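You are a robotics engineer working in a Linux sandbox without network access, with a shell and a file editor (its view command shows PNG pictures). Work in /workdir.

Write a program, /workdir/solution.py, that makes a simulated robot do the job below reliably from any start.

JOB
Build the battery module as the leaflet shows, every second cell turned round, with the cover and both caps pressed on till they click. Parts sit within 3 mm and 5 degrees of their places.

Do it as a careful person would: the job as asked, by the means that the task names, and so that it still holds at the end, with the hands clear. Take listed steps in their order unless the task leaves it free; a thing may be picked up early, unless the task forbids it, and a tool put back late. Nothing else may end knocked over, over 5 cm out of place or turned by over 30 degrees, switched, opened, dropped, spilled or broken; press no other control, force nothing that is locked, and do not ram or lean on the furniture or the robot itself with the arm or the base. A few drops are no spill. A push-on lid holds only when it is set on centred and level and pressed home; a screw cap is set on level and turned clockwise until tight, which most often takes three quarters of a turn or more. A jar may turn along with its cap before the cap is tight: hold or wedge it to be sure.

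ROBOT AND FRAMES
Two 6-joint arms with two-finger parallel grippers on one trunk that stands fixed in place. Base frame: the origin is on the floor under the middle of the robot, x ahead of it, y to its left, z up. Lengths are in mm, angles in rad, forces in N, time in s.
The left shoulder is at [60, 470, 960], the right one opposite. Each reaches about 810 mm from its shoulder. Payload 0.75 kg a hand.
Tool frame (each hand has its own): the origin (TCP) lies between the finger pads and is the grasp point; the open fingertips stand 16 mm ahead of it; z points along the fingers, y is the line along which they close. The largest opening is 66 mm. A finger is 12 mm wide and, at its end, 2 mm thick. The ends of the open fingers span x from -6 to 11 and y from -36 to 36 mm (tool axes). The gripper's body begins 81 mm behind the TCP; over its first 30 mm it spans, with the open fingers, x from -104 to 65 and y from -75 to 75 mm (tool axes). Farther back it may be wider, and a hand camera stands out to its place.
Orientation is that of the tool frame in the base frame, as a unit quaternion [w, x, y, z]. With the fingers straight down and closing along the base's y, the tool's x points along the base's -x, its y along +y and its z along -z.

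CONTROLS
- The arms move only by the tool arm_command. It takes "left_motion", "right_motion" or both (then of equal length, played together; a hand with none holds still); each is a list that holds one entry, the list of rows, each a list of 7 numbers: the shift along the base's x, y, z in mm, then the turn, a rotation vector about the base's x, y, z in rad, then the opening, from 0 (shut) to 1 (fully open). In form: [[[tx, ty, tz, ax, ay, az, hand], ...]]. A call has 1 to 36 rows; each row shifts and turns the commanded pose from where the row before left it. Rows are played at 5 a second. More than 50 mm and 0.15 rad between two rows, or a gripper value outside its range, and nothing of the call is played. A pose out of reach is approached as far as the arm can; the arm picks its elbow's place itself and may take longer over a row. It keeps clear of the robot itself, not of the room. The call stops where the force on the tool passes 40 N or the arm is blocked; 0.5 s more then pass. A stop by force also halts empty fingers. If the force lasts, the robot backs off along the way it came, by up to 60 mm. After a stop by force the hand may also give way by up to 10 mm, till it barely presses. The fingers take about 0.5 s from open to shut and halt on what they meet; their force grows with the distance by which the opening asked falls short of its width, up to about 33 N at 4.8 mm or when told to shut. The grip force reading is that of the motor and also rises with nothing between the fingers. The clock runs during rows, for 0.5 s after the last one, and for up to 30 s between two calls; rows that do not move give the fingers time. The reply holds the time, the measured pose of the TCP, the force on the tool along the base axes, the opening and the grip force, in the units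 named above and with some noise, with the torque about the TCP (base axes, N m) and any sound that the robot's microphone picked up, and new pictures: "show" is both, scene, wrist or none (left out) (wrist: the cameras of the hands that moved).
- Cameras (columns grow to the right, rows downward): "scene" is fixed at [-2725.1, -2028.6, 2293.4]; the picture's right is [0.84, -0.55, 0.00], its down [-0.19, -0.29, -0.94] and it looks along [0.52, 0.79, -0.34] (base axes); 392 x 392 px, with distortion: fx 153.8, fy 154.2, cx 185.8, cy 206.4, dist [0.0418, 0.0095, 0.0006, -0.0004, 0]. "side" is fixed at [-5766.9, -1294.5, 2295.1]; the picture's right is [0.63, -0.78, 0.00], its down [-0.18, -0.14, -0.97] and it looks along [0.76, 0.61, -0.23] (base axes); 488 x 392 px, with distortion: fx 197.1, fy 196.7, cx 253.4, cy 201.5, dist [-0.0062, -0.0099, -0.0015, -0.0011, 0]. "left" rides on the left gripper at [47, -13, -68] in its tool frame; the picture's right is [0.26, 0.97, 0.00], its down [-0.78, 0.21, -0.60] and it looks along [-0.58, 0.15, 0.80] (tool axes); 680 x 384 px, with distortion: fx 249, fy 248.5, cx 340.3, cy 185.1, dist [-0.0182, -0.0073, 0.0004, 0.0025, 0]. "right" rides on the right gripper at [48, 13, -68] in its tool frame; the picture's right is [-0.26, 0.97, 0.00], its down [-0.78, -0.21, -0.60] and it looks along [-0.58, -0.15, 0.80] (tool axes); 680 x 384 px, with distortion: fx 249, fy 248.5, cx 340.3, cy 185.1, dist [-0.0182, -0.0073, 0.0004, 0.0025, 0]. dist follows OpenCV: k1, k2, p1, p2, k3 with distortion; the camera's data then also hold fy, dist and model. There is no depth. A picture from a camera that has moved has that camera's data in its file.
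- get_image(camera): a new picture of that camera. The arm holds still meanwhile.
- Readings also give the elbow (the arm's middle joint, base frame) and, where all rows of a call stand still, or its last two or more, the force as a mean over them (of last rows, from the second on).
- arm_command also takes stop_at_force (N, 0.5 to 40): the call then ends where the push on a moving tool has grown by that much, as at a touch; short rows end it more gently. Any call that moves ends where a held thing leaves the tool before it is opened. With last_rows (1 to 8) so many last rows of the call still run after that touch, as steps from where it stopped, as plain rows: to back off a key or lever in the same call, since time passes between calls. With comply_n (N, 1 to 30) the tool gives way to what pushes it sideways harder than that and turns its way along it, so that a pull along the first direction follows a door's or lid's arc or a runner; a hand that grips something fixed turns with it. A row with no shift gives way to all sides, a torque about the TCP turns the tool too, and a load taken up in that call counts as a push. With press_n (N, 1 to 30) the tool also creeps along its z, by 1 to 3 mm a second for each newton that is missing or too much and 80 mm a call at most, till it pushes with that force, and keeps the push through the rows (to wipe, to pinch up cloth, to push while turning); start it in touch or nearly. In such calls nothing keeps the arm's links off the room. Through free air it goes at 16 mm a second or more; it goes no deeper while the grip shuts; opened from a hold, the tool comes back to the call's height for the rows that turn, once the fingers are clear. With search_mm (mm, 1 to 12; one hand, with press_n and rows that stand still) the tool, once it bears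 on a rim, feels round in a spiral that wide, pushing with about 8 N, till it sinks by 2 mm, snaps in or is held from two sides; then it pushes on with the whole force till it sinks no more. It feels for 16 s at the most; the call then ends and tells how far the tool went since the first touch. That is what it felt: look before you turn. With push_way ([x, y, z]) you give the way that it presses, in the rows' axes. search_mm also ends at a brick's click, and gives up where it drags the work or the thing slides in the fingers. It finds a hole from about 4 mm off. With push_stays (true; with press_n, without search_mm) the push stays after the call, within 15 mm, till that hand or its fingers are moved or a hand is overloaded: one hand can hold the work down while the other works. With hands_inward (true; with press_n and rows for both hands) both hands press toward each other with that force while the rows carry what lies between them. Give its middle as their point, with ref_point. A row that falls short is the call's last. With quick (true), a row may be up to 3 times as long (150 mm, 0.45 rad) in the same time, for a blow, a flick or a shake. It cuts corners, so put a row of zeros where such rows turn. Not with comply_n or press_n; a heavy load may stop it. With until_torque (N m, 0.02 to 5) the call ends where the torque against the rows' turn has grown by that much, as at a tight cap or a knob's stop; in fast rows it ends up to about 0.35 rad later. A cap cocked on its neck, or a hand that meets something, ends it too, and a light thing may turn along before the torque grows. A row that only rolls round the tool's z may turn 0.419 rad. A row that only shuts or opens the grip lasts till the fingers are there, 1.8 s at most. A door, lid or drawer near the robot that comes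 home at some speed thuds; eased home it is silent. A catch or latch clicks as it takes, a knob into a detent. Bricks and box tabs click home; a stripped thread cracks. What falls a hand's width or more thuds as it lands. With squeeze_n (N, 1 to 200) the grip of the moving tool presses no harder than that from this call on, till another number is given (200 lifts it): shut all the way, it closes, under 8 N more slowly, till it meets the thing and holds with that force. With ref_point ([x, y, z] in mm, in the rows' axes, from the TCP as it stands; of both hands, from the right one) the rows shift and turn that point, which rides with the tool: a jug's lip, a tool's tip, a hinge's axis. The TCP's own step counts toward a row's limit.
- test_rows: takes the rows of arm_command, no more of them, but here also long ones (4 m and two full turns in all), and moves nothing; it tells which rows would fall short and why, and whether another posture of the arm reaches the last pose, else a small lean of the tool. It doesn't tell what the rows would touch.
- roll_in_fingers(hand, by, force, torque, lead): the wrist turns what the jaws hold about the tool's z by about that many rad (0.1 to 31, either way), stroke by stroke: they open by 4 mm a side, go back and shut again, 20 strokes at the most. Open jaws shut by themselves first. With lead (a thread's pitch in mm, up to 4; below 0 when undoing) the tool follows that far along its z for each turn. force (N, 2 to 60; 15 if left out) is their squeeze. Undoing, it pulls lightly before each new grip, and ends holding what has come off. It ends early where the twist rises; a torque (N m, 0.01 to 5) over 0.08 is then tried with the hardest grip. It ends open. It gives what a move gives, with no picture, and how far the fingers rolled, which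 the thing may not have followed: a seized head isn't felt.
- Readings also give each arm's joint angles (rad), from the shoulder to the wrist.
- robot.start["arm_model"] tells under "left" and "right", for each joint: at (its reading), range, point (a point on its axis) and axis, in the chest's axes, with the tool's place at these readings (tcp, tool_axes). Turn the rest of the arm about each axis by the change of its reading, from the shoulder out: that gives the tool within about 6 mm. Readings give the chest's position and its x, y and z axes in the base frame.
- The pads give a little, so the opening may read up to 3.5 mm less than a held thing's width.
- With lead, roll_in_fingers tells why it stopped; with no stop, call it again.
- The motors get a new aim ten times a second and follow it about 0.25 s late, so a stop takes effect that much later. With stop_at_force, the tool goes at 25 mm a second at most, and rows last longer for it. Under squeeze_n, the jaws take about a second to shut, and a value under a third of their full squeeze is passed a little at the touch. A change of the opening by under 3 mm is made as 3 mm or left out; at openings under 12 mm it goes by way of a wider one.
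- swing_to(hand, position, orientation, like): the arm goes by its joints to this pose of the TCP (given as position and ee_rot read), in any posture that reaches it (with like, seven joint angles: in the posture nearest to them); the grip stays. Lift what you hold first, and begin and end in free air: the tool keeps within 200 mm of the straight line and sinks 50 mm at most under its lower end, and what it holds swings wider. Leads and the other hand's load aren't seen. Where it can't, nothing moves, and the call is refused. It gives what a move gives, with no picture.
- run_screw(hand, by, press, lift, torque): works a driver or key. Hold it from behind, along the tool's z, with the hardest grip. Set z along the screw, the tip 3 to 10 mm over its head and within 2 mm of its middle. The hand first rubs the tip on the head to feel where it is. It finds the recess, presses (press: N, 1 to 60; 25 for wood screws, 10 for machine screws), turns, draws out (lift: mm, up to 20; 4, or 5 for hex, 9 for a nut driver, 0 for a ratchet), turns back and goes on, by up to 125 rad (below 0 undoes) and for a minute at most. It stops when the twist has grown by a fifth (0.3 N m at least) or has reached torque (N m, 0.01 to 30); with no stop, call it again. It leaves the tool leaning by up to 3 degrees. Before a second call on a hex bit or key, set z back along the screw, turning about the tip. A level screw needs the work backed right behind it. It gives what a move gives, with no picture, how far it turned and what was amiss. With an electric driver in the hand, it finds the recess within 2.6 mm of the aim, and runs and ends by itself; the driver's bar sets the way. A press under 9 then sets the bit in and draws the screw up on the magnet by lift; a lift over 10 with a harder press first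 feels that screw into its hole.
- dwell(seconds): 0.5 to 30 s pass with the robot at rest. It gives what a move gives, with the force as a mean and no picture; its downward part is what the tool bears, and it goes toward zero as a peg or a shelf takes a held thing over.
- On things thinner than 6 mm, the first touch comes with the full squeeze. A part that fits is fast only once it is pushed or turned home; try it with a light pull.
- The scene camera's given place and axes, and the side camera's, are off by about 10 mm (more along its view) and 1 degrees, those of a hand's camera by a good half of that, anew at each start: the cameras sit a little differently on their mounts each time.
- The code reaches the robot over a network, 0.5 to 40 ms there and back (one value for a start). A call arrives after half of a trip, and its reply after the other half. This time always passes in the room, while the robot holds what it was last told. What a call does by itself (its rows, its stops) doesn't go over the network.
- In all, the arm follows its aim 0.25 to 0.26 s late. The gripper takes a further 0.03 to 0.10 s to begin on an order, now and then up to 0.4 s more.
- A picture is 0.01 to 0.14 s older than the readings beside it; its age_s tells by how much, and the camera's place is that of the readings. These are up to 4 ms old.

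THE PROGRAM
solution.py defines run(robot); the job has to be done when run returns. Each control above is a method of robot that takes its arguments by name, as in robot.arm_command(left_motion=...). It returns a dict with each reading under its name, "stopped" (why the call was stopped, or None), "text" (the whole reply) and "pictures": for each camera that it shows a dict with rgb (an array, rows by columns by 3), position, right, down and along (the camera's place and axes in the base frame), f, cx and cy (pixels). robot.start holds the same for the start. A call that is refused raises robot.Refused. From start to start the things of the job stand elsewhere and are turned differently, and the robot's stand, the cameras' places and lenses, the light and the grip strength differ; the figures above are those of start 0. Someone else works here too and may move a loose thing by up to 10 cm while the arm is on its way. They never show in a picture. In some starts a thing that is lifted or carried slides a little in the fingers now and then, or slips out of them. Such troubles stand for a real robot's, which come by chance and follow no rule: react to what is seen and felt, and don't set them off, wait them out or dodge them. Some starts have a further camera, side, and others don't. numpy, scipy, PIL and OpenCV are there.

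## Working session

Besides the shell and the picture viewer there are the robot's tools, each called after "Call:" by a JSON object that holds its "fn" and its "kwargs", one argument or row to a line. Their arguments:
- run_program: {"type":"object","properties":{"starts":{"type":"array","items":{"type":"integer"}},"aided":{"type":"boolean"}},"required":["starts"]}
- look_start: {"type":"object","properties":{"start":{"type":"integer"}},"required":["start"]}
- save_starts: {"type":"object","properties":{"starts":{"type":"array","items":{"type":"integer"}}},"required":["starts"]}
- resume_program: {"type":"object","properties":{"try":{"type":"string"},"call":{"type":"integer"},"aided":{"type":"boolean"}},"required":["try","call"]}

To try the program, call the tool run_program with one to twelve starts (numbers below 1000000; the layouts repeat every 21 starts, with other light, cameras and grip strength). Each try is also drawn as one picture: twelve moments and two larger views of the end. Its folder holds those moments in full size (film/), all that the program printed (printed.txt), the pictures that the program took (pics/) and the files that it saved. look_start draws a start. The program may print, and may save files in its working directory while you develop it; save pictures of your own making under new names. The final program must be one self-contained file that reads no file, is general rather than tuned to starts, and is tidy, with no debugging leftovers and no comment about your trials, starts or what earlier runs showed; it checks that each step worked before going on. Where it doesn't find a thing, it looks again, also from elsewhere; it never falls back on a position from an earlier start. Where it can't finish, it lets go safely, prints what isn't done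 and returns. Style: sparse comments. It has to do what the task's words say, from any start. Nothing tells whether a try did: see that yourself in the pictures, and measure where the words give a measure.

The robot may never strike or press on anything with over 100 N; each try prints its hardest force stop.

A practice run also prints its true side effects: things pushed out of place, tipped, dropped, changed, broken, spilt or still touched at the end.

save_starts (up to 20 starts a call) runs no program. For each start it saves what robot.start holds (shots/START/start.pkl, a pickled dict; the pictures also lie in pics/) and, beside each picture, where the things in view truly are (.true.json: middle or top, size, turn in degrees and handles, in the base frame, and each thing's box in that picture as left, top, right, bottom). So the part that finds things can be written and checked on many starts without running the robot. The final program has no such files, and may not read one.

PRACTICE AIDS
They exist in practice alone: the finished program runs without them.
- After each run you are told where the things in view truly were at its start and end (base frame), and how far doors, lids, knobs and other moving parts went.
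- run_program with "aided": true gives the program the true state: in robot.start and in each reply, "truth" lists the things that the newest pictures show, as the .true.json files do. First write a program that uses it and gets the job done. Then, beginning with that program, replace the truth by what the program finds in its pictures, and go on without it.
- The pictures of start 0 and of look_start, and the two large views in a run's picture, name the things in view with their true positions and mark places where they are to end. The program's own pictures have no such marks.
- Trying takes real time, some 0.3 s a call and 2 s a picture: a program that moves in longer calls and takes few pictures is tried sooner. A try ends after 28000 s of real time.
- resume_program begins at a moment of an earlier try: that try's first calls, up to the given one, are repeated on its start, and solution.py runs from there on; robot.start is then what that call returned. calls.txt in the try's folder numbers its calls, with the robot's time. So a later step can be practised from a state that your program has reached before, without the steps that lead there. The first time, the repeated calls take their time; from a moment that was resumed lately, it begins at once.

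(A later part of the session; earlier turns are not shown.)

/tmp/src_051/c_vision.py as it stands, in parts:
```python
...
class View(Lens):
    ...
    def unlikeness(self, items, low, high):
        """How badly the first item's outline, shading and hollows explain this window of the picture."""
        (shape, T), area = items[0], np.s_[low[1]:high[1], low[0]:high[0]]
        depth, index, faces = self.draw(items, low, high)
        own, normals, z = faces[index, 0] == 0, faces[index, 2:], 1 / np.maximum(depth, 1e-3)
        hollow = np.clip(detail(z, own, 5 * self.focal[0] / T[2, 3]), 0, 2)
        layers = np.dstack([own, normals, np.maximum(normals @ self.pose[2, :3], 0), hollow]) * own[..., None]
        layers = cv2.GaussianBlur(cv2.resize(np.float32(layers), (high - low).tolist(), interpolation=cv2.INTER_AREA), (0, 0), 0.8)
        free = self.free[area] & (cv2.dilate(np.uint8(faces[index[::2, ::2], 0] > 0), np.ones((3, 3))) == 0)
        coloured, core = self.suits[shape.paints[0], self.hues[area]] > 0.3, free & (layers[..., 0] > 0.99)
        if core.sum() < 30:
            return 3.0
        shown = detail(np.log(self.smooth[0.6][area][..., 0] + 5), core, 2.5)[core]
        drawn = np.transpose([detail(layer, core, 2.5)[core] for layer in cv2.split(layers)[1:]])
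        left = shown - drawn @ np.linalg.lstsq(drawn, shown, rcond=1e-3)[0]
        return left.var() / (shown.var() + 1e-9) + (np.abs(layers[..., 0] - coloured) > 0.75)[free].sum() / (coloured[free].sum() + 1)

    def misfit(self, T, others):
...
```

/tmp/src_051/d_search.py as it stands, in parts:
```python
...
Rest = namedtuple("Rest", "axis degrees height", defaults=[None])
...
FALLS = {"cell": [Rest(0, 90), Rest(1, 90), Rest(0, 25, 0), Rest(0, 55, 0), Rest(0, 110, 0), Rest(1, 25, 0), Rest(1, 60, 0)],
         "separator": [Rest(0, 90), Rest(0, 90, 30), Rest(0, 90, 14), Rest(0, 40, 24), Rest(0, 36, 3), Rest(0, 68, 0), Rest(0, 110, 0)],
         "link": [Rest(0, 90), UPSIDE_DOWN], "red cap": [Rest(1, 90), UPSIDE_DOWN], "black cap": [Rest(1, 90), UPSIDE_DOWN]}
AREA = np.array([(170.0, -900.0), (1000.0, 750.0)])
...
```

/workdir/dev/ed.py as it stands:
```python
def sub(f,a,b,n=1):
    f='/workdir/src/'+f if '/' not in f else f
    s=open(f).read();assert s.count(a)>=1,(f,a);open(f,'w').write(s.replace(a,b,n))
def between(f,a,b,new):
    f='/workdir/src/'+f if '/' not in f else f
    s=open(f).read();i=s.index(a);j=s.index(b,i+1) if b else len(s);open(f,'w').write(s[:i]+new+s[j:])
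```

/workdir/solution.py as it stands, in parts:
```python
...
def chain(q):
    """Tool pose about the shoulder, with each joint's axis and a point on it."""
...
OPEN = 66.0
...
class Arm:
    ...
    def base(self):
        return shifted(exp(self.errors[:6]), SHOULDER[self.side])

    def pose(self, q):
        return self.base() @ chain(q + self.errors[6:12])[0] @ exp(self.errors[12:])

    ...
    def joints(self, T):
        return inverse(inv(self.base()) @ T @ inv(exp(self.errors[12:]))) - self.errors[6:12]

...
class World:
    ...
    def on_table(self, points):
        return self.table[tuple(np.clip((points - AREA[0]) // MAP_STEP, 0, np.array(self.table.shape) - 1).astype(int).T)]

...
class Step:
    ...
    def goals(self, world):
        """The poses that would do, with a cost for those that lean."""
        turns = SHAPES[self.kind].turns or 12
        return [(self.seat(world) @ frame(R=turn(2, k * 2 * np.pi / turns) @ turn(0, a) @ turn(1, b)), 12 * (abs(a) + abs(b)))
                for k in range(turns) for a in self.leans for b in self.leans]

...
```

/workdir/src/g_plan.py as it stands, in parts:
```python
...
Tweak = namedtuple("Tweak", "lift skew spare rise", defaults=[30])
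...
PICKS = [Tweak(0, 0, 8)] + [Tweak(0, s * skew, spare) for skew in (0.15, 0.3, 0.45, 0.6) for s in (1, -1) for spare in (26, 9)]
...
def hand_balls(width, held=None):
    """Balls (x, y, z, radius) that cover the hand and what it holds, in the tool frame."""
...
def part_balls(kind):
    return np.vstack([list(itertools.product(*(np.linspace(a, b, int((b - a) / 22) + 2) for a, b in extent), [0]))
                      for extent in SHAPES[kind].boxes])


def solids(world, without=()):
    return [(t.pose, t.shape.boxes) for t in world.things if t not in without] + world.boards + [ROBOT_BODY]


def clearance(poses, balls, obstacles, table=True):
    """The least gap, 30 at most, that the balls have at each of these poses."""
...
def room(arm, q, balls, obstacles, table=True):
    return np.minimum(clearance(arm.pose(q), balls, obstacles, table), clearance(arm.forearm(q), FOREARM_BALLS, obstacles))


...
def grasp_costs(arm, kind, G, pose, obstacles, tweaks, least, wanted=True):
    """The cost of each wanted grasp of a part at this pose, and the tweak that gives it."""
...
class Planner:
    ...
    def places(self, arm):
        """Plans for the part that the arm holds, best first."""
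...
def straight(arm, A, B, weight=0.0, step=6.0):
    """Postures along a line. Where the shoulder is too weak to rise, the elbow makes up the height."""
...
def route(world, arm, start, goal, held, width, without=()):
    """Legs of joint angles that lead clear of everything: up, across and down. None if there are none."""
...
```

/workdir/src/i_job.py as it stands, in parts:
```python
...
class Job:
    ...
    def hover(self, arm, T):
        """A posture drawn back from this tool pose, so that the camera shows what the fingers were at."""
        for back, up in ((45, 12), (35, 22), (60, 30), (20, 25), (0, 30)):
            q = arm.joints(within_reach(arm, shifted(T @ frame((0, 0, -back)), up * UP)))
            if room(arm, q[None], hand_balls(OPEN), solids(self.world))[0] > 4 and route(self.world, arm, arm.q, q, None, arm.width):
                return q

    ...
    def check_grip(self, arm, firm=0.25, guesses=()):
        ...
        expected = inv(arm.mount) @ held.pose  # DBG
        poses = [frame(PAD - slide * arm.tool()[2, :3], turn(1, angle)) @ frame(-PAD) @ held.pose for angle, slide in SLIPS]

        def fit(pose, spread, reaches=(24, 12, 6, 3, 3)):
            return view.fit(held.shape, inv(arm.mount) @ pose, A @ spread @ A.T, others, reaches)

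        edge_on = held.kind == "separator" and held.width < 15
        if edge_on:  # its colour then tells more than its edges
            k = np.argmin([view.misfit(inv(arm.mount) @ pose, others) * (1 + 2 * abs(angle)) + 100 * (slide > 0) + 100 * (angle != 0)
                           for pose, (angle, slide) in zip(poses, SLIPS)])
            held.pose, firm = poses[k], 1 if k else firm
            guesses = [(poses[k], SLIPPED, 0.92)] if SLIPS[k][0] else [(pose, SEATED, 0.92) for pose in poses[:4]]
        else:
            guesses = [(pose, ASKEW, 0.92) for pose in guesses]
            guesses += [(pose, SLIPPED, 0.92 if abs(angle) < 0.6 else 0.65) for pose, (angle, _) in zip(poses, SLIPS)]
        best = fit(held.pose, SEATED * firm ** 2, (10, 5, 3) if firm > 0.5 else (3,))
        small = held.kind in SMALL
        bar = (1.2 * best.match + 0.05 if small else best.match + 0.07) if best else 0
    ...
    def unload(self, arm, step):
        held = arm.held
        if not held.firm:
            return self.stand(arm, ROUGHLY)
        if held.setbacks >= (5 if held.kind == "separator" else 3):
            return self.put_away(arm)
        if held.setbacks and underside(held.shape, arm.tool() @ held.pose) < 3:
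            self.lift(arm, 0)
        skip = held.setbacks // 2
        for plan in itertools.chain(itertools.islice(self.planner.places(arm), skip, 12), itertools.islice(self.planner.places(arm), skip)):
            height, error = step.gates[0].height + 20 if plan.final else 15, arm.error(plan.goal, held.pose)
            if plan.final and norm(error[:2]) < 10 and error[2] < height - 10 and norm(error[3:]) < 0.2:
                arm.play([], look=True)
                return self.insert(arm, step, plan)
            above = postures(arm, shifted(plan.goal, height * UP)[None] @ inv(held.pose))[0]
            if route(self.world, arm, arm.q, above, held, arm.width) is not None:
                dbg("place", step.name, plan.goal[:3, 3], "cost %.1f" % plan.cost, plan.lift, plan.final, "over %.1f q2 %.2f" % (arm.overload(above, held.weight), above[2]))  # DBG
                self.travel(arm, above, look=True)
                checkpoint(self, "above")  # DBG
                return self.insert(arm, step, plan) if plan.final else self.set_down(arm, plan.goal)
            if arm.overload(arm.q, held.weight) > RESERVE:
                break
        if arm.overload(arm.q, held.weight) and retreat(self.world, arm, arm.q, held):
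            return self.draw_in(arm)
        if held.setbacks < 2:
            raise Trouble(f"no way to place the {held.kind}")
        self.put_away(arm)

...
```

```bash
cd /workdir; sed -n 141,426p src/g_plan.py
```

```text
                better = cost < costs[todo]
                costs[todo[better]], chosen[todo[better]] = cost[better], k
    return costs, chosen


def staging_places(world, kind, rest, obstacles):
    """Poses on the bare mat, well clear of its edges and of other things."""
    free = cv2.distanceTransform(np.uint8(world.table & (world.mat >= 1)), cv2.DIST_L2, 5) * MAP_STEP
    T = at_rest(SHAPES[kind], rest_pose(kind, rest))
    radius = norm(apply(T, SHAPES[kind].vertices)[:, :2]).max() + 25 * (rest != UPRIGHT)
    spots = world.grid[::5, ::5][free[::5, ::5] > radius + 12]
    gaps = clearance(frame(np.c_[spots, np.full(len(spots), TABLE + 5)]), np.array([(0, 0, 0, radius)]), obstacles, False)
    return np.array([planar(x, y, 0, k * np.pi / 8) @ T for x, y in spots[gaps > 14] for k in range(16)]).reshape(-1, 4, 4)


class Planner:
    """Ways to bring a part to a step's place, straight or by way of the table."""

    def __init__(self, world, step):
        self.world, self.step, self.kind = world, step, step.kind
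        self.placing = {arm: self.finals(arm, grasps(self.kind), 0.8) for arm in world.arms}

    def finals(self, arm, G, least):
        """For each grasp, the cost of the best goal, that goal, and the lift at which to let go."""
        goals, tweaks = self.step.goals(self.world), [Tweak(lift, 0, 2.5, self.step.gates[0].height + 10) for lift in self.step.lifts]
        obstacles = solids(self.world, [self.step.thing])
        tried = [grasp_costs(arm, self.kind, G, goal, obstacles, tweaks, least, G.firm) for goal, _ in goals]
        costs = np.array([own + extra for (own, _), (_, extra) in zip(tried, goals)])
        return costs.min(0), [(goals[k][0], tweaks[tried[k][1][i]].lift) for i, k in enumerate(costs.argmin(0))]

    def picks(self, things, shunned):
        """Plans that begin with a pick, best first."""
        G, found, picking = grasps(self.kind), [], {}
        for arm, thing in itertools.product(self.world.arms, things):
            pliant = thing.upright() and thing.on_mat() and self.kind != "separator"
            tweaks = PICKS if pliant else PICKS[:1] + [Tweak(0, 0, 3)]
            cost, chosen = grasp_costs(arm, self.kind, G, thing.pose, solids(self.world, [thing]), tweaks, 2)
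            tweak = [tweaks[k] for k in chosen]
            picking[arm, thing] = cost + G.cost + shunned(arm, thing), tweak
            total, ends = picking[arm, thing][0] + self.placing[arm][0], self.placing[arm][1]
            found += [Plan(total[i], arm, thing, i, tweak[i], *ends[i], True)
                      for i in np.argsort(total)[:6] if np.isfinite(total[i])]
        if min([plan.cost for plan in found], default=np.inf) > 4:
            for (arm, thing), (cost, tweak) in picking.items():
                found += [Plan(total, arm, thing, i, tweak[i], place, 0, False)
                          for total, i, place in self.detours(arm, G, cost, thing.pose, solids(self.world, [thing]))]
        best = {(plan.arm, plan.thing, plan.grasp): plan for plan in sorted(found, key=lambda plan: -plan.cost)}
        return sorted(best.values(), key=lambda plan: plan.cost)

    def places(self, arm):
        """Plans for the part that the arm holds, best first."""
        G = Grasp(inv(arm.held.pose)[None], np.array([arm.held.width]), np.zeros(1), np.ones(1, bool))
        (cost,), (end,) = self.finals(arm, G, -0.7)
        if np.isfinite(cost):
            yield Plan(cost, arm, None, 0, None, *end, True)
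        found = self.detours(arm, G, G.cost, arm.tool(), solids(self.world))
        for total, _, place in sorted(found, key=lambda f: f[0]):
            yield Plan(total, arm, None, 0, None, place, 0, False)

    def detours(self, arm, first, costs, start, obstacles):
        """Places on the table that one of the first grasps reaches and from which the goal can be reached."""
        first, found = first._replace(pose=unspun(self.kind, first.pose)), []
        for rest in LAYS.get(self.kind, [UPRIGHT]):
            if min([cost for cost, _, _ in found], default=np.inf) > costs.min() + 12:
                found += self.stagings(arm, first, costs, start, obstacles, rest)
        return found

    def stagings(self, arm, first, costs, start, obstacles, rest):
        G, found, places = grasps(self.kind), [], staging_places(self.world, self.kind, rest, obstacles)
        lying = rest != UPRIGHT

        def leg(arm, G, own):
            down = (rest_pose(self.kind, rest) @ G.pose)[:, 2]
            own = own + np.where((down[:, 2] < -0.2) & (np.abs(down[:, 1]) < 0.1), lying * 3 * (1 + down[:, 2]), np.inf)
            distinct = np.unique(np.c_[own, G.pose.reshape(-1, 16)].round(3), axis=0, return_index=True)[1]
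            best = distinct[np.isfinite(own[distinct])][:30]
            q = arm.joints(places[:, None] @ G.pose[best])
            return (strain(q) + 0.6 * arm.overload(q, WEIGHT.get(self.kind, 0)) + own[best]).min(1, initial=np.inf)

        rough = leg(arm, first, costs)
        if np.isinf(rough).all():
            return []
        places, rough = places[np.isfinite(rough)], rough[np.isfinite(rough)]
        onward = np.min([leg(a, G, G.cost + self.placing[a][0]) for a in self.world.arms], 0)
        again = leg(arm, G, G.cost) + 15
        rough += np.minimum(onward, again) + 0.002 * norm(places[:, :2, 3] - start[:2, 3])
        for _ in range(12):
            if rough.min() == np.inf:
                break
            k = rough.argmin()
            rough[norm(places[:, :2, 3] - places[k, :2, 3]) < 30] += 0.7
            rough[k] = np.inf
            down = costs + grasp_costs(arm, self.kind, first, places[k], obstacles, [Tweak(7 * lying, 0, 4)], 3,
                                       costs < costs.min() + 3 + 6 * lying)[0]
            then = min((G.cost + self.placing[a][0] + grasp_costs(a, self.kind, G, places[k], obstacles, PICKS[:1], 4 - 2 * lying,
                                                                  np.isfinite(self.placing[a][0]))[0]).min() for a in self.world.arms)
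            if np.isfinite(down.min() + min(then, again[k])):
                found.append((down.min() + min(then, again[k]) + 3 + 3 * lying, down.argmin(), places[k]))
        return found


def tipped(pose, shares):
    """A fallen cell's poses as it is tipped upright about the lowest edge of its foot."""
    foot, axis = apply(pose, corners(-45, 45, -14, 14, 0, 0)), np.cross(pose[:3, 2], UP)
    edge = frame(foot[foot[:, 2] < foot[:, 2].min() + 3].mean(0))
    R = Rotation.from_rotvec(np.outer(shares, axis / norm(axis)) * np.arccos(pose[2, 2])).as_matrix()
    return edge @ frame(R=R) @ inv(edge) @ pose


def raisings(world, thing, shunned):
    """Plans that tip a fallen cell upright, or drag it to where that can be done, with its poses on the way; best first."""
    G, obstacles, weight = grasps(thing.kind), solids(world, [thing]), WEIGHT[thing.kind] / 2
    arc, middle, found = tipped(thing.pose, np.linspace(0, 1, 13)), thing.middle() * (1, 1, 0), []
    for arm in world.arms:
        costs = grasp_costs(arm, thing.kind, G, thing.pose, obstacles, [Tweak(0, 0, 6, 10)], 2)[0] + shunned(arm, thing)
        costs += ~G.firm + 3 * np.abs((thing.pose @ G.pose)[:, 2, 1])
        use, inward = np.argsort(costs)[:40], (arm.base()[:3, 3] - middle) * (1, 1, 0)
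        for pull, side, yaw in itertools.product((0, 50, 100, 150, -50), (0, 55, -55, 110, -110), np.arange(-3, 4) * 0.4):
            d = (pull * inward + side * np.cross(UP, inward)) / norm(inward)
            if arc[-1, 2, 3] > TABLE + 7 and norm(d) < 1:
                continue
            drag = np.array([planar(*middle + s * d, s * yaw) @ frame(-middle) for s in np.linspace(0, 1, 9)])
            path = np.concatenate([arc[:1], drag @ arc[1], drag[-1] @ arc])
            q = arm.joints(path[:, None] @ G.pose[use])
            total = costs[use] + (strain(q) + 3 * arm.overload(q, weight)).max(0) + 0.025 * norm(d) + 3 * abs(yaw)
            total[np.abs(np.diff(q, axis=0)).max((0, 2)) > 0.5] = np.inf
            found += [(total[k], arm, use[k], path, norm(d) + abs(yaw) > 0) for k in np.argsort(total)[:3] if np.isfinite(total[k])]
    for cost, arm, i, path, dragged in sorted(found, key=lambda f: f[0])[:600]:
        if (room(arm, arm.joints(path @ G.pose[i]), hand_balls(G.width[i] + 12), obstacles).min() > 2
                and clearance(path, part_balls(thing.kind), obstacles, False).min() > min(clearance(path[:1], part_balls(thing.kind), obstacles, False)[0] - 2, 5)
                and world.on_table(path[:, :2, 3]).all()):
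            yield Plan(cost, arm, thing, i, Tweak(0, 0, 6), path[:11] if dragged else arc, 0, False)


def pokes(world, point, without, favourite=None, sides=(0, 0.2, -0.2)):
    """Arms and tool poses that put the shut fingertips on a point, with the hand in line with the arm; best first."""
    found, obstacles = [], solids(world, without)
    for arm in world.arms:
        d = point - arm.base()[:3, 3]
        for side, tilt, flip in itertools.product(sides, np.radians(range(10, 65, 5)), (0, 1)):
            R = tool_down(np.arctan2(d[1], d[0]) + side, tilt) @ turn(2, flip * np.pi)
            tip = FINGER[1, 1 - flip] * (1, 0, 1)
            T = frame(point - R @ tip, R)
            q = arm.joints(np.array([T, shifted(T, 25 * UP)]))
            cost = strain(q).max() + (tilt / 0.8) ** 2 + 4 * abs(side) + 0.5 * flip + 0.5 * (arm is not favourite)
            if np.isfinite(cost):
                found.append((cost + crowding(room(arm, q[:1], hand_balls(0), obstacles)[0], 1.5), arm, T, tip))
    return [f[1:] for f in sorted(found, key=lambda f: f[0]) if np.isfinite(f[0])]


def drags(world, thing):
    """Arms, tool poses and shifts with which a fingertip on a low part slides it to a freer, nearer spot; best first."""
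    obstacles, balls, R, size = solids(world, [thing]), part_balls(thing.kind), thing.pose[:3, :3], thing.shape.high - thing.shape.low
    top = thing.middle() + UP * (size / 2 / (np.abs(R[2]) + 1e-6)).min()
    shifts = np.array([length * turn(2, k * np.pi / 8)[:, 0] for length in (50, 90, 130, 170) for k in range(16)])
    costs = (np.min([np.abs(norm((top + shifts - p)[:, :2]) - 430) for p in SHOULDER.values()], 0) / 60 + norm(shifts) / 150
             - clearance(frame(top + shifts), np.array([(0, 0, 0, size.max() / 2 + 40)]), obstacles, False) / 15)
    least = min(clearance(thing.pose[None], balls, obstacles, False)[0], 4) - 2
    for d in shifts[np.argsort(costs)] if top[2] < TABLE + 40 else []:
        path = shifted(thing.pose, np.linspace(0, 1, 12)[:, None] * d)
        if clearance(path, balls, obstacles, False).min() > least and world.on_table(apply(path, thing.shape.middle)[:, :2]).all():
            point = top + R @ (d @ R * (size > 60)) * 25 / norm(d)
            for arm, T, _ in pokes(world, point, [thing], sides=(0, 0.5, -0.5, 1, -1, 1.5, -1.5))[:12]:
                leg = straight(arm, T, shifted(T, d))
                if np.isfinite(strain(leg)).all() and room(arm, leg, hand_balls(0), obstacles, False).min() > 2:
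                    yield arm, T, d
                    break


def within_reach(arm, T):
    """The pose, drawn in toward the shoulder where it is too far."""
    d = apply(T, (0, 0, -HAND)) - arm.base()[:3, 3]
    level = norm(d[..., :2])
    excess = np.maximum(level - np.sqrt(np.maximum(598 ** 2 - d[..., 2] ** 2, 1)), 0)
    return shifted(T, -d * (1, 1, 0) * (excess / level)[..., None])


def postures(arm, poses):
    """The nearest that the arm gets to these poses."""
    q = arm.joints(within_reach(arm, poses))
    q[:, 4] = np.clip(q[:, 4], LOW[4], HIGH[4])
    return q


def straight(arm, A, B, weight=0.0, step=6.0):
    """Postures along a line. Where the shoulder is too weak to rise, the elbow makes up the height."""
    d, offsets = log(inv(A) @ B), arm.errors[6:12]
    count = int(max(norm(d[:3]) / step, norm(d[3:]) / 0.04)) + 1
    path = postures(arm, np.array([A @ exp(d * s) for s in np.linspace(0, 1, count + 1)]))
    for before, q in zip(path, path[1:]):
        if q[1] < before[1] and arm.overload(before, weight):
            q[:] = with_shoulder(q + offsets, before[1] + offsets[1]) - offsets
    return path


def crossings(arm, a, b, direct):
    """Ways from one posture to another: level ones first, with the hand turning either way, then straight in the joints."""
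    A, B, shoulder = arm.pose(a), arm.pose(b), arm.base()[:3, 3]
    s = np.linspace(0, 1, 41)
    ends = np.array([apply(T, (0, 0, -HAND)) - shoulder for T in (A, B)])
    r, azimuth, z = (np.interp(s, (0, 1), v) for v in (norm(ends[:, :2]), np.arctan2(ends[:, 1], ends[:, 0]), ends[:, 2]))
    wrists = [np.linspace(*ends, 41)] * direct + [np.c_[radius * np.cos(azimuth), radius * np.sin(azimuth), z]
                                                  for radius in (r, r - 70 * np.sin(np.pi * s))]
    D = B[:3, :3] @ A[:3, :3].T
    yaw = np.arctan2(D[1, 0] - D[0, 1], D[0, 0] + D[1, 1])
    for swing, wrist in itertools.product((yaw, yaw - np.copysign(2 * np.pi, yaw)), wrists):
        lean = rotvec(turn(2, -swing) @ D)
        R = turn(2, swing * s) @ Rotation.from_rotvec(lean * s[:, None]).as_matrix() @ A[:3, :3]
        yield postures(arm, frame(shoulder + wrist + HAND * R[:, :, 2], R))
    yield np.linspace(a, b, 41)


def route(world, arm, start, goal, held, width, without=()):
    """Legs of joint angles that lead clear of everything: up, across and down. None if there are none."""
    A, B, weight = arm.pose(start), arm.pose(goal), held.weight if held else 0.0
    balls, obstacles = hand_balls(width, held), solids(world, without)
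    ends = room(arm, np.array([start, goal]), balls, obstacles)
    drop = max(T[2, 3] - (apply(T, balls[:, :3])[:, 2] - balls[:, 3]).min() for T in (A, B))
    fallback = None

    def sound(path):
        change = np.diff(path, axis=0)
        return (slack(path).min() > min(slack(start), slack(goal), 0) - 0.03 and np.abs(change).max() < 0.45
                and np.minimum(change[:, 1], 0) @ (arm.overload(path[1:], weight) > RESERVE) > -0.004)

    low, high = [0, 50, 90], [135, 160, 190, 230, 280]
    for height in TABLE + drop + np.array(low + high if norm((A - B)[:2, 3]) < 120 else high + low[::-1]):
        up = straight(arm, A, shifted(A, max(height - A[2, 3], 0) * UP), weight, 12)
        down = straight(arm, shifted(B, max(height - B[2, 3], 0) * UP), B, 0, 12)
        if any(not sound(leg) or room(arm, leg, balls, obstacles).min() < min(end, 6) - 2
               for leg, end in zip((up, down), ends)):
            continue
        for across in filter(sound, crossings(arm, up[-1], down[0], bool(held))):
            T = arm.pose(across)
            travelled = np.minimum(norm(T[:, :3, 3] - T[0, :3, 3]), norm(T[:, :3, 3] - T[-1, :3, 3]))
            if (room(arm, across, balls, obstacles) > np.minimum(8 + 0.3 * travelled, 24)).all():
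                if not held or (T[:, 2, :3] @ A[2, :3]).min() > min(B[2, :3] @ A[2, :3], 0.94) - 0.01:
                    return up, across, down
                if not weight:
                    fallback = fallback or (up, across, down)
    return fallback


def retreat(world, arm, start, held, without=(), enough=np.inf):
    """Legs that draw a heavy part in along the table till the shoulder can lift it, after a step aside if need be."""
    A, balls, obstacles = arm.pose(start), hand_balls(held.width, held), solids(world, without)
    height = apply(A @ held.pose, part_balls(held.kind)[:, :3])[:, 2].min() - TABLE
    least = min(room(arm, start[None], balls, obstacles, False)[0], 8) - 2

    def clear(path):
        moved = norm((arm.pose(path) - A)[:, :2, 3])
        gaps = room(arm, path, balls, obstacles, False) - np.minimum(least + 0.2 * moved, 6)
        return (gaps > 0) & (slack(path) > -0.03) & (path[:, 2] > min(0.65, start[2] - 0.02))

    best = min(arm.overload(start, held.weight + 0.4) - 0.3, enough if held.firm else np.inf), None
    for lift, angle, side in [(0, 0, 0), *itertools.product((15, 30, 60), (0.05, 0.1, 0.16, 0.23, 0.3, 0.4, 0.55) * held.firm, (1, -1))]:
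        up = straight(arm, A, shifted(A, max(lift - height, 0) * UP), held.weight)
        aside = np.linspace(up[-1], up[-1] + side * angle * np.eye(6)[0], 30)
        B = arm.pose(up[0] + aside[-1] - up[-1])
        C = shifted(B, (0.5 - height) * UP)
        legs, inward = (up, aside, np.vstack([up[::-1] + aside[-1] - up[-1], straight(arm, B, C)])), np.r_[(arm.base() - C)[:2, 3], 0]
        for bearing in (0, 0.35, -0.35, 0.7, -0.7, 0.95, -0.95) * bool(clear(np.vstack(legs)).all()):
            pull = straight(arm, C, shifted(C, turn(2, bearing) @ inward * 260 / norm(inward)))
            left = arm.overload(pull, held.weight + 0.4)
            count = np.r_[clear(pull) & world.on_table(arm.pose(pull)[:, :2, 3]), False].argmin()
            needed = max(np.r_[left == 0, True].argmax() + 1, 2 if held.firm else 9)
            if count >= needed:
                return *legs, pull[:needed]
            if count > 2 and left[count - 1] < best[0]:
                best = left[count - 1], (*legs, pull[:count])
    return best[1]


def viewpoints(world, arm, point, distances, without=()):
    """Postures, with their costs, from which the camera sees the point between the open fingers."""
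    R = np.array([tool_down(heading, tilt) @ turn(2, flip) for heading in np.arange(16) * np.pi / 8
                  for tilt in np.radians([0, 15, 30, 45]) for flip in (0, np.pi)])
    T = np.concatenate([frame(point - R @ apply(arm.mount, (0, -0.08 * d, d)), R) for d in distances])
    q, rays = arm.joints(T), apply(T, arm.mount[:3, 3]) - point
    cost = strain(q) + 3 * (1 - rays[:, 2] / norm(rays)) + norm(rays) / 150 + 0.4 * np.abs(q - arm.q).max(1)
    keep = np.flatnonzero(np.isfinite(cost) & (rays[:, 2] > 0.5 * norm(rays)))
    keep = keep[room(arm, q[keep], hand_balls(OPEN), solids(world)) > 18]
    sight = point + np.linspace(0.12, 0.8, 16)[:, None, None] * rays[keep]
    gaps = clearance(frame(sight.reshape(-1, 3)), np.zeros((1, 4)), solids(world, without), False)
    cost[keep] += 0.2 * np.maximum(10 - gaps.reshape(16, -1).min(0), 0)
    return [(cost[i], q[i], point + rays[i]) for i in keep]
```

```bash
cd /workdir/dev; python3 - <<'E'
from ed import *
sub('c_vision.py','''        return left.var() / (shown.var() + 1e-9) + (np.abs(layers[..., 0] - coloured) > 0.75)[free].sum() / (coloured[free].sum() + 1)
''','''        wrong = (np.abs(layers[..., 0] - coloured) > 0.75)[free].sum()
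        return left.var() / (shown.var() + 1e-9) + wrong / (coloured[free].sum() + 1)
''')
sub('d_search.py','''Rest(0, 36, 3), Rest(0, 68, 0), Rest(0, 110, 0)],''','''Rest(0, 36, 3),
                       Rest(0, 68, 0), Rest(0, 110, 0)],''')
sub('g_plan.py','''        goals, tweaks = self.step.goals(self.world), [Tweak(lift, 0, 2.5, self.step.gates[0].height + 10) for lift in self.step.lifts]
        obstacles = solids(self.world, [self.step.thing])
''','''        goals, obstacles = self.step.goals(self.world), solids(self.world, [self.step.thing])
        tweaks = [Tweak(lift, 0, 2.5, self.step.gates[0].height + 10) for lift in self.step.lifts]
''')
between('g_plan.py','''            then = min((G.cost + self.placing''','''            if np.isfinite(down.min()''','''            then = again[k]
            for a, (ends, _) in self.placing.items():
                up = grasp_costs(a, self.kind, G, places[k], obstacles, PICKS[:1], 4 - 2 * lying, np.isfinite(ends))[0]
                then = min(then, (G.cost + ends + up).min())
''')
sub('g_plan.py','min(then, again[k])','then',2)
between('g_plan.py','''        if (room(arm, arm.joints(path @ G.pose[i])''','''                and world.on_table(path''','''        gaps = clearance(path, part_balls(thing.kind), obstacles, False)
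        if (gaps.min() > min(gaps[0] - 2, 5)
                and room(arm, arm.joints(path @ G.pose[i]), hand_balls(G.width[i] + 12), obstacles).min() > 2
''')
sub('g_plan.py','''    obstacles, balls, R, size = solids(world, [thing]), part_balls(thing.kind), thing.pose[:3, :3], thing.shape.high - thing.shape.low
''','''    obstacles, balls = solids(world, [thing]), part_balls(thing.kind)
    R, size = thing.pose[:3, :3], thing.shape.high - thing.shape.low
''')
sub('g_plan.py','''    for lift, angle, side in [(0, 0, 0), *itertools.product((15, 30, 60), (0.05, 0.1, 0.16, 0.23, 0.3, 0.4, 0.55) * held.firm, (1, -1))]:
''','''    angles = (0.05, 0.1, 0.16, 0.23, 0.3, 0.4, 0.55) * held.firm
    for lift, angle, side in [(0, 0, 0), *itertools.product((15, 30, 60), angles, (1, -1))]:
''')
sub('g_plan.py','''        legs, inward = (up, aside, np.vstack([up[::-1] + aside[-1] - up[-1], straight(arm, B, C)])), np.r_[(arm.base() - C)[:2, 3], 0]
''','''        legs = up, aside, np.vstack([up[::-1] + aside[-1] - up[-1], straight(arm, B, C)])
        inward = np.r_[(arm.base() - C)[:2, 3], 0]
''')
sub('i_job.py','''            if room(arm, q[None], hand_balls(OPEN), solids(self.world))[0] > 4 and route(self.world, arm, arm.q, q, None, arm.width):
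''','''            gap = room(arm, q[None], hand_balls(OPEN), solids(self.world))[0]
            if gap > 4 and route(self.world, arm, arm.q, q, None, arm.width):
''')
sub('i_job.py','''(1 + 2 * abs(angle)) + 100 * (slide > 0) + 100 * (angle != 0)
                           for pose,''','''(1 + 2 * abs(angle))
                           + 100 * (slide > 0) + 100 * (angle != 0) for pose,''')
sub('i_job.py','''        for plan in itertools.chain(itertools.islice(self.planner.places(arm), skip, 12), itertools.islice(self.planner.places(arm), skip)):
''','''        for plan in itertools.chain(itertools.islice(self.planner.places(arm), skip, 12),
                                    itertools.islice(self.planner.places(arm), skip)):
''')
E
python3 build.py; Q=1 python3 fake.py plain 0:1 2019; diff <(cat /tmp/src_051/g_plan.py) ../src/g_plan.py | grep -c '^[<>]'; python3 final.py; cp ../solution.py /tmp/final_052.py; rm -rf /tmp/src_052; cp -r ../src /tmp/src_052; python3 -c "
import runpy;print('run' in runpy.run_path('/workdir/solution.py'))"
```

```text
28
2425 lines 132 wide
True
```

```bash
cd /workdir; cmp solution.py /tmp/final_052.py && echo same; ls runs | tail -3
```

```text
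same
051_start6016
051_start6017
051_start6018
```

Call:
{"fn": "run_program", "kwargs": {
  "starts": [3000,3001,3002,3003,3004,3005,3006,3007]
}}

```text
start 3000: the program ran to its end; ended at 1483 s after 470 calls; force stops 0; side effects: none; picture: runs/052_start3000/film.png
truly, at the start (base frame, mm): slim prismatic cell middle [618.0, 193.0, 795.0], turned 120.0 degrees; slim prismatic cell middle [449.0, 180.0, 795.0], turned -137.0 degrees; slim prismatic cell middle [720.0, 323.0, 795.0], turned -29.0 degrees; slim prismatic cell middle [509.0, 360.0, 795.0], turned -11.0 degrees; cell separator middle [487.0, -156.0, 792.0], turned -83.0 degrees; push-on link middle [398.0, -298.0, 748.0], turned 176.0 degrees; cell separator middle [494.0, -215.0, 792.0], turned -83.0 degrees; push-on link middle [609.0, -144.0, 748.0], turned 149.0 degrees; cell separator middle [502.0, -275.0, 792.0], turned -83.0 degrees; push-on link middle [349.0, -382.0, 748.0], turned 152.0 degrees; module cover middle [655.0, -313.0, 765.0], turned 94.0 degrees; black terminal cap middle [434.0, 531.0, 751.0], turned 168.0 degrees; separator stand middle [494.0, -215.0, 755.0], turned -83.0 degrees; module case middle [555.0, 0.0, 798.0], turned -90.0 degrees
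truly, at the end (base frame, mm): slim prismatic cell middle [554.0, 16.0, 808.0], turned 90.0 degrees; slim prismatic cell middle [554.0, -17.0, 808.0], turned -90.0 degrees; slim prismatic cell middle [554.0, -50.0, 808.0], turned 90.0 degrees; slim prismatic cell middle [555.0, 49.0, 808.0], turned -90.0 degrees; cell separator middle [555.0, -34.0, 819.0], turned -90.0 degrees; module cover middle [554.0, 0.0, 866.0], turned -90.0 degrees; black terminal cap middle [524.0, 49.0, 878.0], turned -133.0 degrees; red terminal cap middle [525.0, -50.0, 878.0], turned 143.0 degrees; separator stand middle [494.0, -217.0, 755.0], turned -84.0 degrees
The battery module is built.

start 3001: the program ran to its end; ended at 1501 s after 482 calls; force stops 0; side effects: none; picture: runs/052_start3001/film.png
truly, at the start (base frame, mm): slim prismatic cell middle [361.0, -75.0, 795.0], turned -92.0 degrees; slim prismatic cell middle [449.0, 76.0, 795.0], turned 7.0 degrees; slim prismatic cell middle [546.0, 105.0, 795.0], turned -116.0 degrees; slim prismatic cell middle [475.0, 374.0, 795.0], turned 168.0 degrees; cell separator middle [555.0, -242.0, 792.0], turned -72.0 degrees; push-on link middle [688.0, -277.0, 748.0], turned -131.0 degrees; cell separator middle [574.0, -299.0, 792.0], turned -72.0 degrees; push-on link middle [430.0, -344.0, 748.0], turned -82.0 degrees; cell separator middle [593.0, -356.0, 792.0], turned -72.0 degrees; push-on link middle [679.0, -456.0, 748.0], turned -98.0 degrees; module cover middle [352.0, -178.0, 765.0], turned -175.0 degrees; black terminal cap middle [688.0, 250.0, 751.0], turned 153.0 degrees; red terminal cap middle [543.0, 397.0, 751.0], turned -50.0 degrees; module case middle [555.0, -100.0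, 798.0], turned -90.0 degrees; separator stand middle [574.0, -299.0, 755.0], turned -72.0 degrees
truly, at the end (base frame, mm): slim prismatic cell middle [554.0, -50.0, 808.0], turned -90.0 degrees; slim prismatic cell middle [554.0, -84.0, 808.0], turned 90.0 degrees; slim prismatic cell middle [554.0, -150.0, 808.0], turned 90.0 degrees; slim prismatic cell middle [555.0, -116.0, 808.0], turned -90.0 degrees; cell separator middle [555.0, -100.0, 819.0], turned -90.0 degrees; cell separator middle [555.0, -132.0, 819.0], turned -90.0 degrees; cell separator middle [554.0, -68.0, 819.0], turned -90.0 degrees; module cover middle [554.0, -100.0, 866.0], turned -90.0 degrees; red terminal cap middle [524.0, -149.0, 878.0], turned 41.0 degrees; separator stand middle [574.0, -299.0, 755.0], turned -72.0 degrees
The battery module is built.

start 3002: the program ran to its end; ended at 804 s after 233 calls; force stops 0; side effects: none; picture: runs/052_start3002/film.png
truly, at the start (base frame, mm): slim prismatic cell middle [662.0, -145.0, 795.0], turned -9.0 degrees; slim prismatic cell middle [487.0, 97.0, 795.0], turned -87.0 degrees; slim prismatic cell middle [381.0, 63.0, 795.0], turned -85.0 degrees; slim prismatic cell middle [562.0, 406.0, 795.0], turned 167.0 degrees; cell separator middle [518.0, -259.0, 792.0], turned -121.0 degrees; push-on link middle [662.0, -431.0, 748.0], turned 166.0 degrees; cell separator middle [487.0, -310.0, 792.0], turned -121.0 degrees; push-on link middle [372.0, -561.0, 748.0], turned -102.0 degrees; cell separator middle [456.0, -361.0, 792.0], turned -121.0 degrees; push-on link middle [548.0, -483.0, 748.0], turned 91.0 degrees; module cover middle [668.0, -300.0, 765.0], turned 65.0 degrees; black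 terminal cap middle [498.0, 187.0, 751.0], turned -63.0 degrees; red terminal cap middle [556.0, 310.0, 751.0], turned -40.0 degrees; module case middle [555.0, -100.0, 798.0], turned -90.0 degrees; separator stand middle [487.0, -310.0, 755.0], turned -121.0 degrees
truly, at the end (base frame, mm): slim prismatic cell middle [778.0, -219.0, 754.0], turned -130.0 degrees; slim prismatic cell middle [555.0, -83.0, 809.0], turned 90.0 degrees; slim prismatic cell middle [555.0, -50.0, 808.0], turned -90.0 degrees; slim prismatic cell middle [556.0, -116.0, 808.0], turned -90.0 degrees; cell separator middle [518.0, -259.0, 792.0], turned -121.0 degrees; push-on link middle [662.0, -431.0, 748.0], turned 166.0 degrees; cell separator middle [487.0, -310.0, 792.0], turned -121.0 degrees; push-on link middle [372.0, -561.0, 748.0], turned -102.0 degrees; cell separator middle [456.0, -361.0, 792.0], turned -121.0 degrees; push-on link middle [548.0, -483.0, 748.0], turned 91.0 degrees; module cover middle [649.0, -311.0, 765.0], turned 63.0 degrees; black terminal cap middle [498.0, 187.0, 751.0], turned -63.0 degrees; red terminal cap middle [556.0, 310.0, 751.0], turned -40.0 degrees; separator stand middle [487.0, -310.0, 755.0], turned -121.0 degrees
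Stopped: the cell 4 does not get into its place
Not done: cell 4, separator 1, separator 2, separator 3, link 1-2, link 3-4, link 2-3, cover, black cap, red cap

start 3003: the program ran to its end; ended at 1416 s after 464 calls; force stops 0; side effects: none; picture: runs/052_start3003/film.png
truly, at the start (base frame, mm): slim prismatic cell middle [449.0, -65.0, 795.0], turned -32.0 degrees; slim prismatic cell middle [677.0, 109.0, 795.0], turned -117.0 degrees; slim prismatic cell middle [436.0, 177.0, 795.0], turned -96.0 degrees; slim prismatic cell middle [605.0, 213.0, 795.0], turned -159.0 degrees; cell separator middle [592.0, -257.0, 792.0], turned -115.0 degrees; push-on link middle [524.0, -452.0, 748.0], turned 65.0 degrees; cell separator middle [566.0, -311.0, 792.0], turned -115.0 degrees; push-on link middle [518.0, -602.0, 748.0], turned -163.0 degrees; cell separator middle [540.0, -366.0, 792.0], turned -115.0 degrees; push-on link middle [305.0, -344.0, 748.0], turned -25.0 degrees; module cover middle [780.0, -486.0, 765.0], turned 38.0 degrees; black terminal cap middle [532.0, 250.0, 751.0], turned 69.0 degrees; red terminal cap middle [567.0, 347.0, 751.0], turned -137.0 degrees; separator stand middle [566.0, -311.0, 755.0], turned -115.0 degrees; module case middle [555.0, -100.0, 798.0], turned -90.0 degrees
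truly, at the end (base frame, mm): slim prismatic cell middle [555.0, -50.0, 808.0], turned -90.0 degrees; slim prismatic cell middle [554.0, -149.0, 808.0], turned 90.0 degrees; slim prismatic cell middle [555.0, -117.0, 808.0], turned -90.0 degrees; slim prismatic cell middle [555.0, -83.0, 808.0], turned 90.0 degrees; cell separator middle [555.0, -101.0, 819.0], turned -90.0 degrees; cell separator middle [554.0, -133.0, 819.0], turned -90.0 degrees; module cover middle [555.0, -100.0, 866.0], turned -90.0 degrees; black terminal cap middle [525.0, -51.0, 878.0], turned 99.0 degrees; red terminal cap middle [525.0, -150.0, 878.0], turned 150.0 degrees; separator stand middle [566.0, -311.0, 755.0], turned -116.0 degrees
The battery module is built.

start 3004: the program ran to its end; ended at 1421 s after 483 calls; force stops 0; side effects: none; picture: runs/052_start3004/film.png
truly, at the start (base frame, mm): slim prismatic cell middle [448.0, -62.0, 795.0], turned 31.0 degrees; slim prismatic cell middle [513.0, 95.0, 795.0], turned 57.0 degrees; slim prismatic cell middle [610.0, 181.0, 795.0], turned 83.0 degrees; slim prismatic cell middle [394.0, 146.0, 795.0], turned -174.0 degrees; cell separator middle [481.0, -228.0, 792.0], turned -93.0 degrees; push-on link middle [727.0, -321.0, 748.0], turned 35.0 degrees; cell separator middle [477.0, -288.0, 792.0], turned -93.0 degrees; push-on link middle [567.0, -427.0, 748.0], turned 78.0 degrees; cell separator middle [474.0, -348.0, 792.0], turned -93.0 degrees; push-on link middle [632.0, -469.0, 748.0], turned 59.0 degrees; module cover middle [698.0, -186.0, 765.0], turned 82.0 degrees; separator stand middle [477.0, -288.0, 755.0], turned -93.0 degrees; module case middle [555.0, -100.0,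 798.0], turned -90.0 degrees
truly, at the end (base frame, mm): slim prismatic cell middle [554.0, -50.0, 808.0], turned -90.0 degrees; slim prismatic cell middle [554.0, -83.0, 808.0], turned 90.0 degrees; slim prismatic cell middle [554.0, -116.0, 808.0], turned -90.0 degrees; cell separator middle [555.0, -67.0, 819.0], turned -90.0 degrees; cell separator middle [554.0, -100.0, 819.0], turned 90.0 degrees; module cover middle [554.0, -100.0, 866.0], turned -90.0 degrees; red terminal cap middle [524.0, -149.0, 878.0], turned 34.0 degrees; separator stand middle [477.0, -290.0, 755.0], turned -93.0 degrees
The battery module is built.

start 3005: the program ran to its end; ended at 1422 s after 480 calls; force stops 0; side effects: none; picture: runs/052_start3005/film.png
truly, at the start (base frame, mm): slim prismatic cell middle [291.0, -44.0, 795.0], turned -170.0 degrees; slim prismatic cell middle [414.0, 171.0, 795.0], turned 43.0 degrees; slim prismatic cell middle [615.0, 115.0, 795.0], turned -75.0 degrees; slim prismatic cell middle [495.0, 346.0, 795.0], turned 4.0 degrees; cell separator middle [399.0, -161.0, 792.0], turned -77.0 degrees; push-on link middle [591.0, -476.0, 748.0], turned 100.0 degrees; cell separator middle [412.0, -219.0, 792.0], turned -77.0 degrees; push-on link middle [314.0, -385.0, 748.0], turned -85.0 degrees; cell separator middle [425.0, -278.0, 792.0], turned -77.0 degrees; push-on link middle [380.0, -383.0, 748.0], turned -127.0 degrees; module cover middle [580.0, -231.0, 765.0], turned -55.0 degrees; black terminal cap middle [468.0, 482.0, 751.0], turned -20.0 degrees; red terminal cap middle [676.0, 283.0, 751.0], turned -38.0 degrees; separator stand middle [412.0, -219.0, 755.0], turned -77.0 degrees; module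 case middle [455.0, 0.0, 798.0], turned -90.0 degrees
truly, at the end (base frame, mm): slim prismatic cell middle [455.0, -17.0, 808.0], turned -90.0 degrees; slim prismatic cell middle [455.0, -50.0, 808.0], turned 90.0 degrees; slim prismatic cell middle [455.0, 50.0, 808.0], turned -90.0 degrees; module cover middle [455.0, 0.0, 866.0], turned -90.0 degrees; black terminal cap middle [425.0, 49.0, 878.0], turned -141.0 degrees; red terminal cap middle [425.0, -50.0, 878.0], turned -98.0 degrees; separator stand middle [412.0, -220.0, 755.0], turned -78.0 degrees
The battery module is built.

start 3006: the program ran to its end; ended at 1694 s after 549 calls; force stops 0; side effects: pm black on the floor; picture: runs/052_start3006/film.png
truly, at the start (base frame, mm): slim prismatic cell middle [704.0, -183.0, 795.0], turned 41.0 degrees; slim prismatic cell middle [595.0, 159.0, 795.0], turned -161.0 degrees; slim prismatic cell middle [491.0, 113.0, 795.0], turned -170.0 degrees; slim prismatic cell middle [435.0, 243.0, 795.0], turned 31.0 degrees; cell separator middle [540.0, -314.0, 792.0], turned -80.0 degrees; push-on link middle [518.0, -537.0, 748.0], turned -90.0 degrees; cell separator middle [551.0, -373.0, 792.0], turned -80.0 degrees; push-on link middle [386.0, -331.0, 748.0], turned 18.0 degrees; cell separator middle [561.0, -432.0, 792.0], turned -80.0 degrees; push-on link middle [433.0, -460.0, 748.0], turned 56.0 degrees; module cover middle [760.0, -400.0, 765.0], turned -133.0 degrees; black terminal cap middle [524.0, 362.0, 751.0], turned 180.0 degrees; red terminal cap middle [560.0, 423.0, 751.0], turned 134.0 degrees; module case middle [555.0, -100.0, 798.0], turned -90.0 degrees
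truly, at the end (base frame, mm): slim prismatic cell middle [555.0, -150.0, 808.0], turned 90.0 degrees; slim prismatic cell middle [555.0, -83.0, 808.0], turned 90.0 degrees; slim prismatic cell middle [556.0, -117.0, 808.0], turned -90.0 degrees; slim prismatic cell middle [555.0, -50.0, 808.0], turned -90.0 degrees; module cover middle [555.0, -100.0, 866.0], turned -90.0 degrees; red terminal cap middle [560.0, 423.0, 751.0], turned 134.0 degrees; separator stand middle [551.0, -373.0, 755.0], turned -80.0 degrees
Stopped: no black cap found
Not done: black cap, red cap

start 3007: the program ran to its end; ended at 1328 s after 423 calls; force stops 0; side effects: none; picture: runs/052_start3007/film.png
truly, at the start (base frame, mm): slim prismatic cell middle [349.0, -73.0, 795.0], turned 22.0 degrees; slim prismatic cell middle [560.0, 134.0, 795.0], turned -2.0 degrees; slim prismatic cell middle [362.0, 105.0, 795.0], turned 27.0 degrees; slim prismatic cell middle [480.0, 248.0, 795.0], turned -3.0 degrees; cell separator middle [448.0, -280.0, 792.0], turned -83.0 degrees; push-on link middle [742.0, -471.0, 748.0], turned 155.0 degrees; cell separator middle [455.0, -339.0, 792.0], turned -83.0 degrees; push-on link middle [411.0, -167.0, 748.0], turned 173.0 degrees; cell separator middle [463.0, -399.0, 792.0], turned -83.0 degrees; push-on link middle [664.0, -485.0, 748.0], turned -168.0 degrees; module cover middle [644.0, -346.0, 765.0], turned 101.0 degrees; black terminal cap middle [416.0, 285.0, 751.0], turned 76.0 degrees; red terminal cap middle [470.0, 380.0, 751.0], turned 176.0 degrees; separator stand middle [455.0, -339.0, 755.0], turned -83.0 degrees; module case middle [505.0, -100.0, 798.0], turned -90.0 degrees
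truly, at the end (base frame, mm): slim prismatic cell middle [504.0, -50.0, 808.0], turned -90.0 degrees; slim prismatic cell middle [504.0, -150.0, 808.0], turned 90.0 degrees; slim prismatic cell middle [505.0, -117.0, 808.0], turned -90.0 degrees; slim prismatic cell middle [505.0, -84.0, 808.0], turned 90.0 degrees; cell separator middle [504.0, -100.0, 819.0], turned -90.0 degrees; cell separator middle [505.0, -133.0, 819.0], turned -90.0 degrees; module cover middle [505.0, -100.0, 866.0], turned -90.0 degrees; black terminal cap middle [475.0, -51.0, 878.0], turned -74.0 degrees; red terminal cap middle [475.0, -150.0, 878.0], turned 25.0 degrees; separator stand middle [455.0, -340.0, 755.0], turned -83.0 degrees
The battery module is built.
```

```bash
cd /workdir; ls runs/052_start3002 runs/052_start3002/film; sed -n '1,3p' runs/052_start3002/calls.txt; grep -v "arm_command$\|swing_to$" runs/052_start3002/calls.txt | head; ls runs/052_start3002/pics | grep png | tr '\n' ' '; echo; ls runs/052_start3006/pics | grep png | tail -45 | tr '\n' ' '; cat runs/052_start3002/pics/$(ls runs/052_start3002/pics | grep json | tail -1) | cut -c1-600
```

```text
runs/052_start3002:
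calls.txt
film
film.png
pics
printed.txt
solution.py

runs/052_start3002/film:
00_0s.png
01_29s.png
02_62s.png
03_115s.png
04_149s.png
05_196s.png
06_266s.png
07_335s.png
08_427s.png
09_535s.png
10_660s.png
11_804s.png
1 2.0 s swing_to
2 3.9 s swing_to
3 5.8 s arm_command
000_left.png 000_right.png 000_scene.png 000_side.png 003_left.png 005_left.png 006_left.png 010_left.png 013_left.png 014_left.png 016_left.png 019_right.png 020_right.png 022_right.png 025_right.png 028_right.png 029_right.png 031_right.png 038_right.png 050_right.png 051_right.png 064_right.png 070_left.png 078_left.png 081_left.png 090_right.png 099_right.png 103_right.png 126_right.png 134_left.png 146_left.png 149_left.png 154_left.png 159_left.png 162_left.png 171_right.png 176_right.png 180_right.png 195_right.png 199_right.png 210_right.png 212_right.png 214_right.png 216_right.png 219_right.png 225_right.png 227_right.png 229_right.png 235_right.png 237_right.png 242_right.png 244_right.png 246_right.png 252_right.png 254_right.png 256_right.png 262_right.png 264_right.png 266_right.png 272_right.png 
370_right.png 382_right.png 393_right.png 397_right.png 402_right.png 405_right.png 411_right.png 421_right.png 426_right.png 431_right.png 432_right.png 439_right.png 449_right.png 453_right.png 464_right.png 468_right.png 477_right.png 494_right.png 499_left.png 504_left.png 506_left.png 525_left.png 540_right.png 542_right.png 544_right.png 546_right.png 548_right.png 550_right.png 555_left.png 559_right.png 561_right.png 563_right.png 567_left.png 571_right.png 575_left.png 579_right.png 582_right.png 584_right.png 587_left.png 590_right.png 593_left.png 597_right.png 600_left.png 603_right.png 606_left.png {"position": [599.6, -258.5, 913.6], "right": [-0.0928, 0.991, 0.0965], "down": [0.5909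, -0.0232, 0.8065], "along": [0.8014, 0.1319, -0.5834], "f": 249.0, "cx": 340.3, "cy": 185.1, "fy": 248.5, "dist": [-0.0182, -0.0073, 0.0004, 0.0025, 0], "model": "radial", "age_s": 0.123}
```

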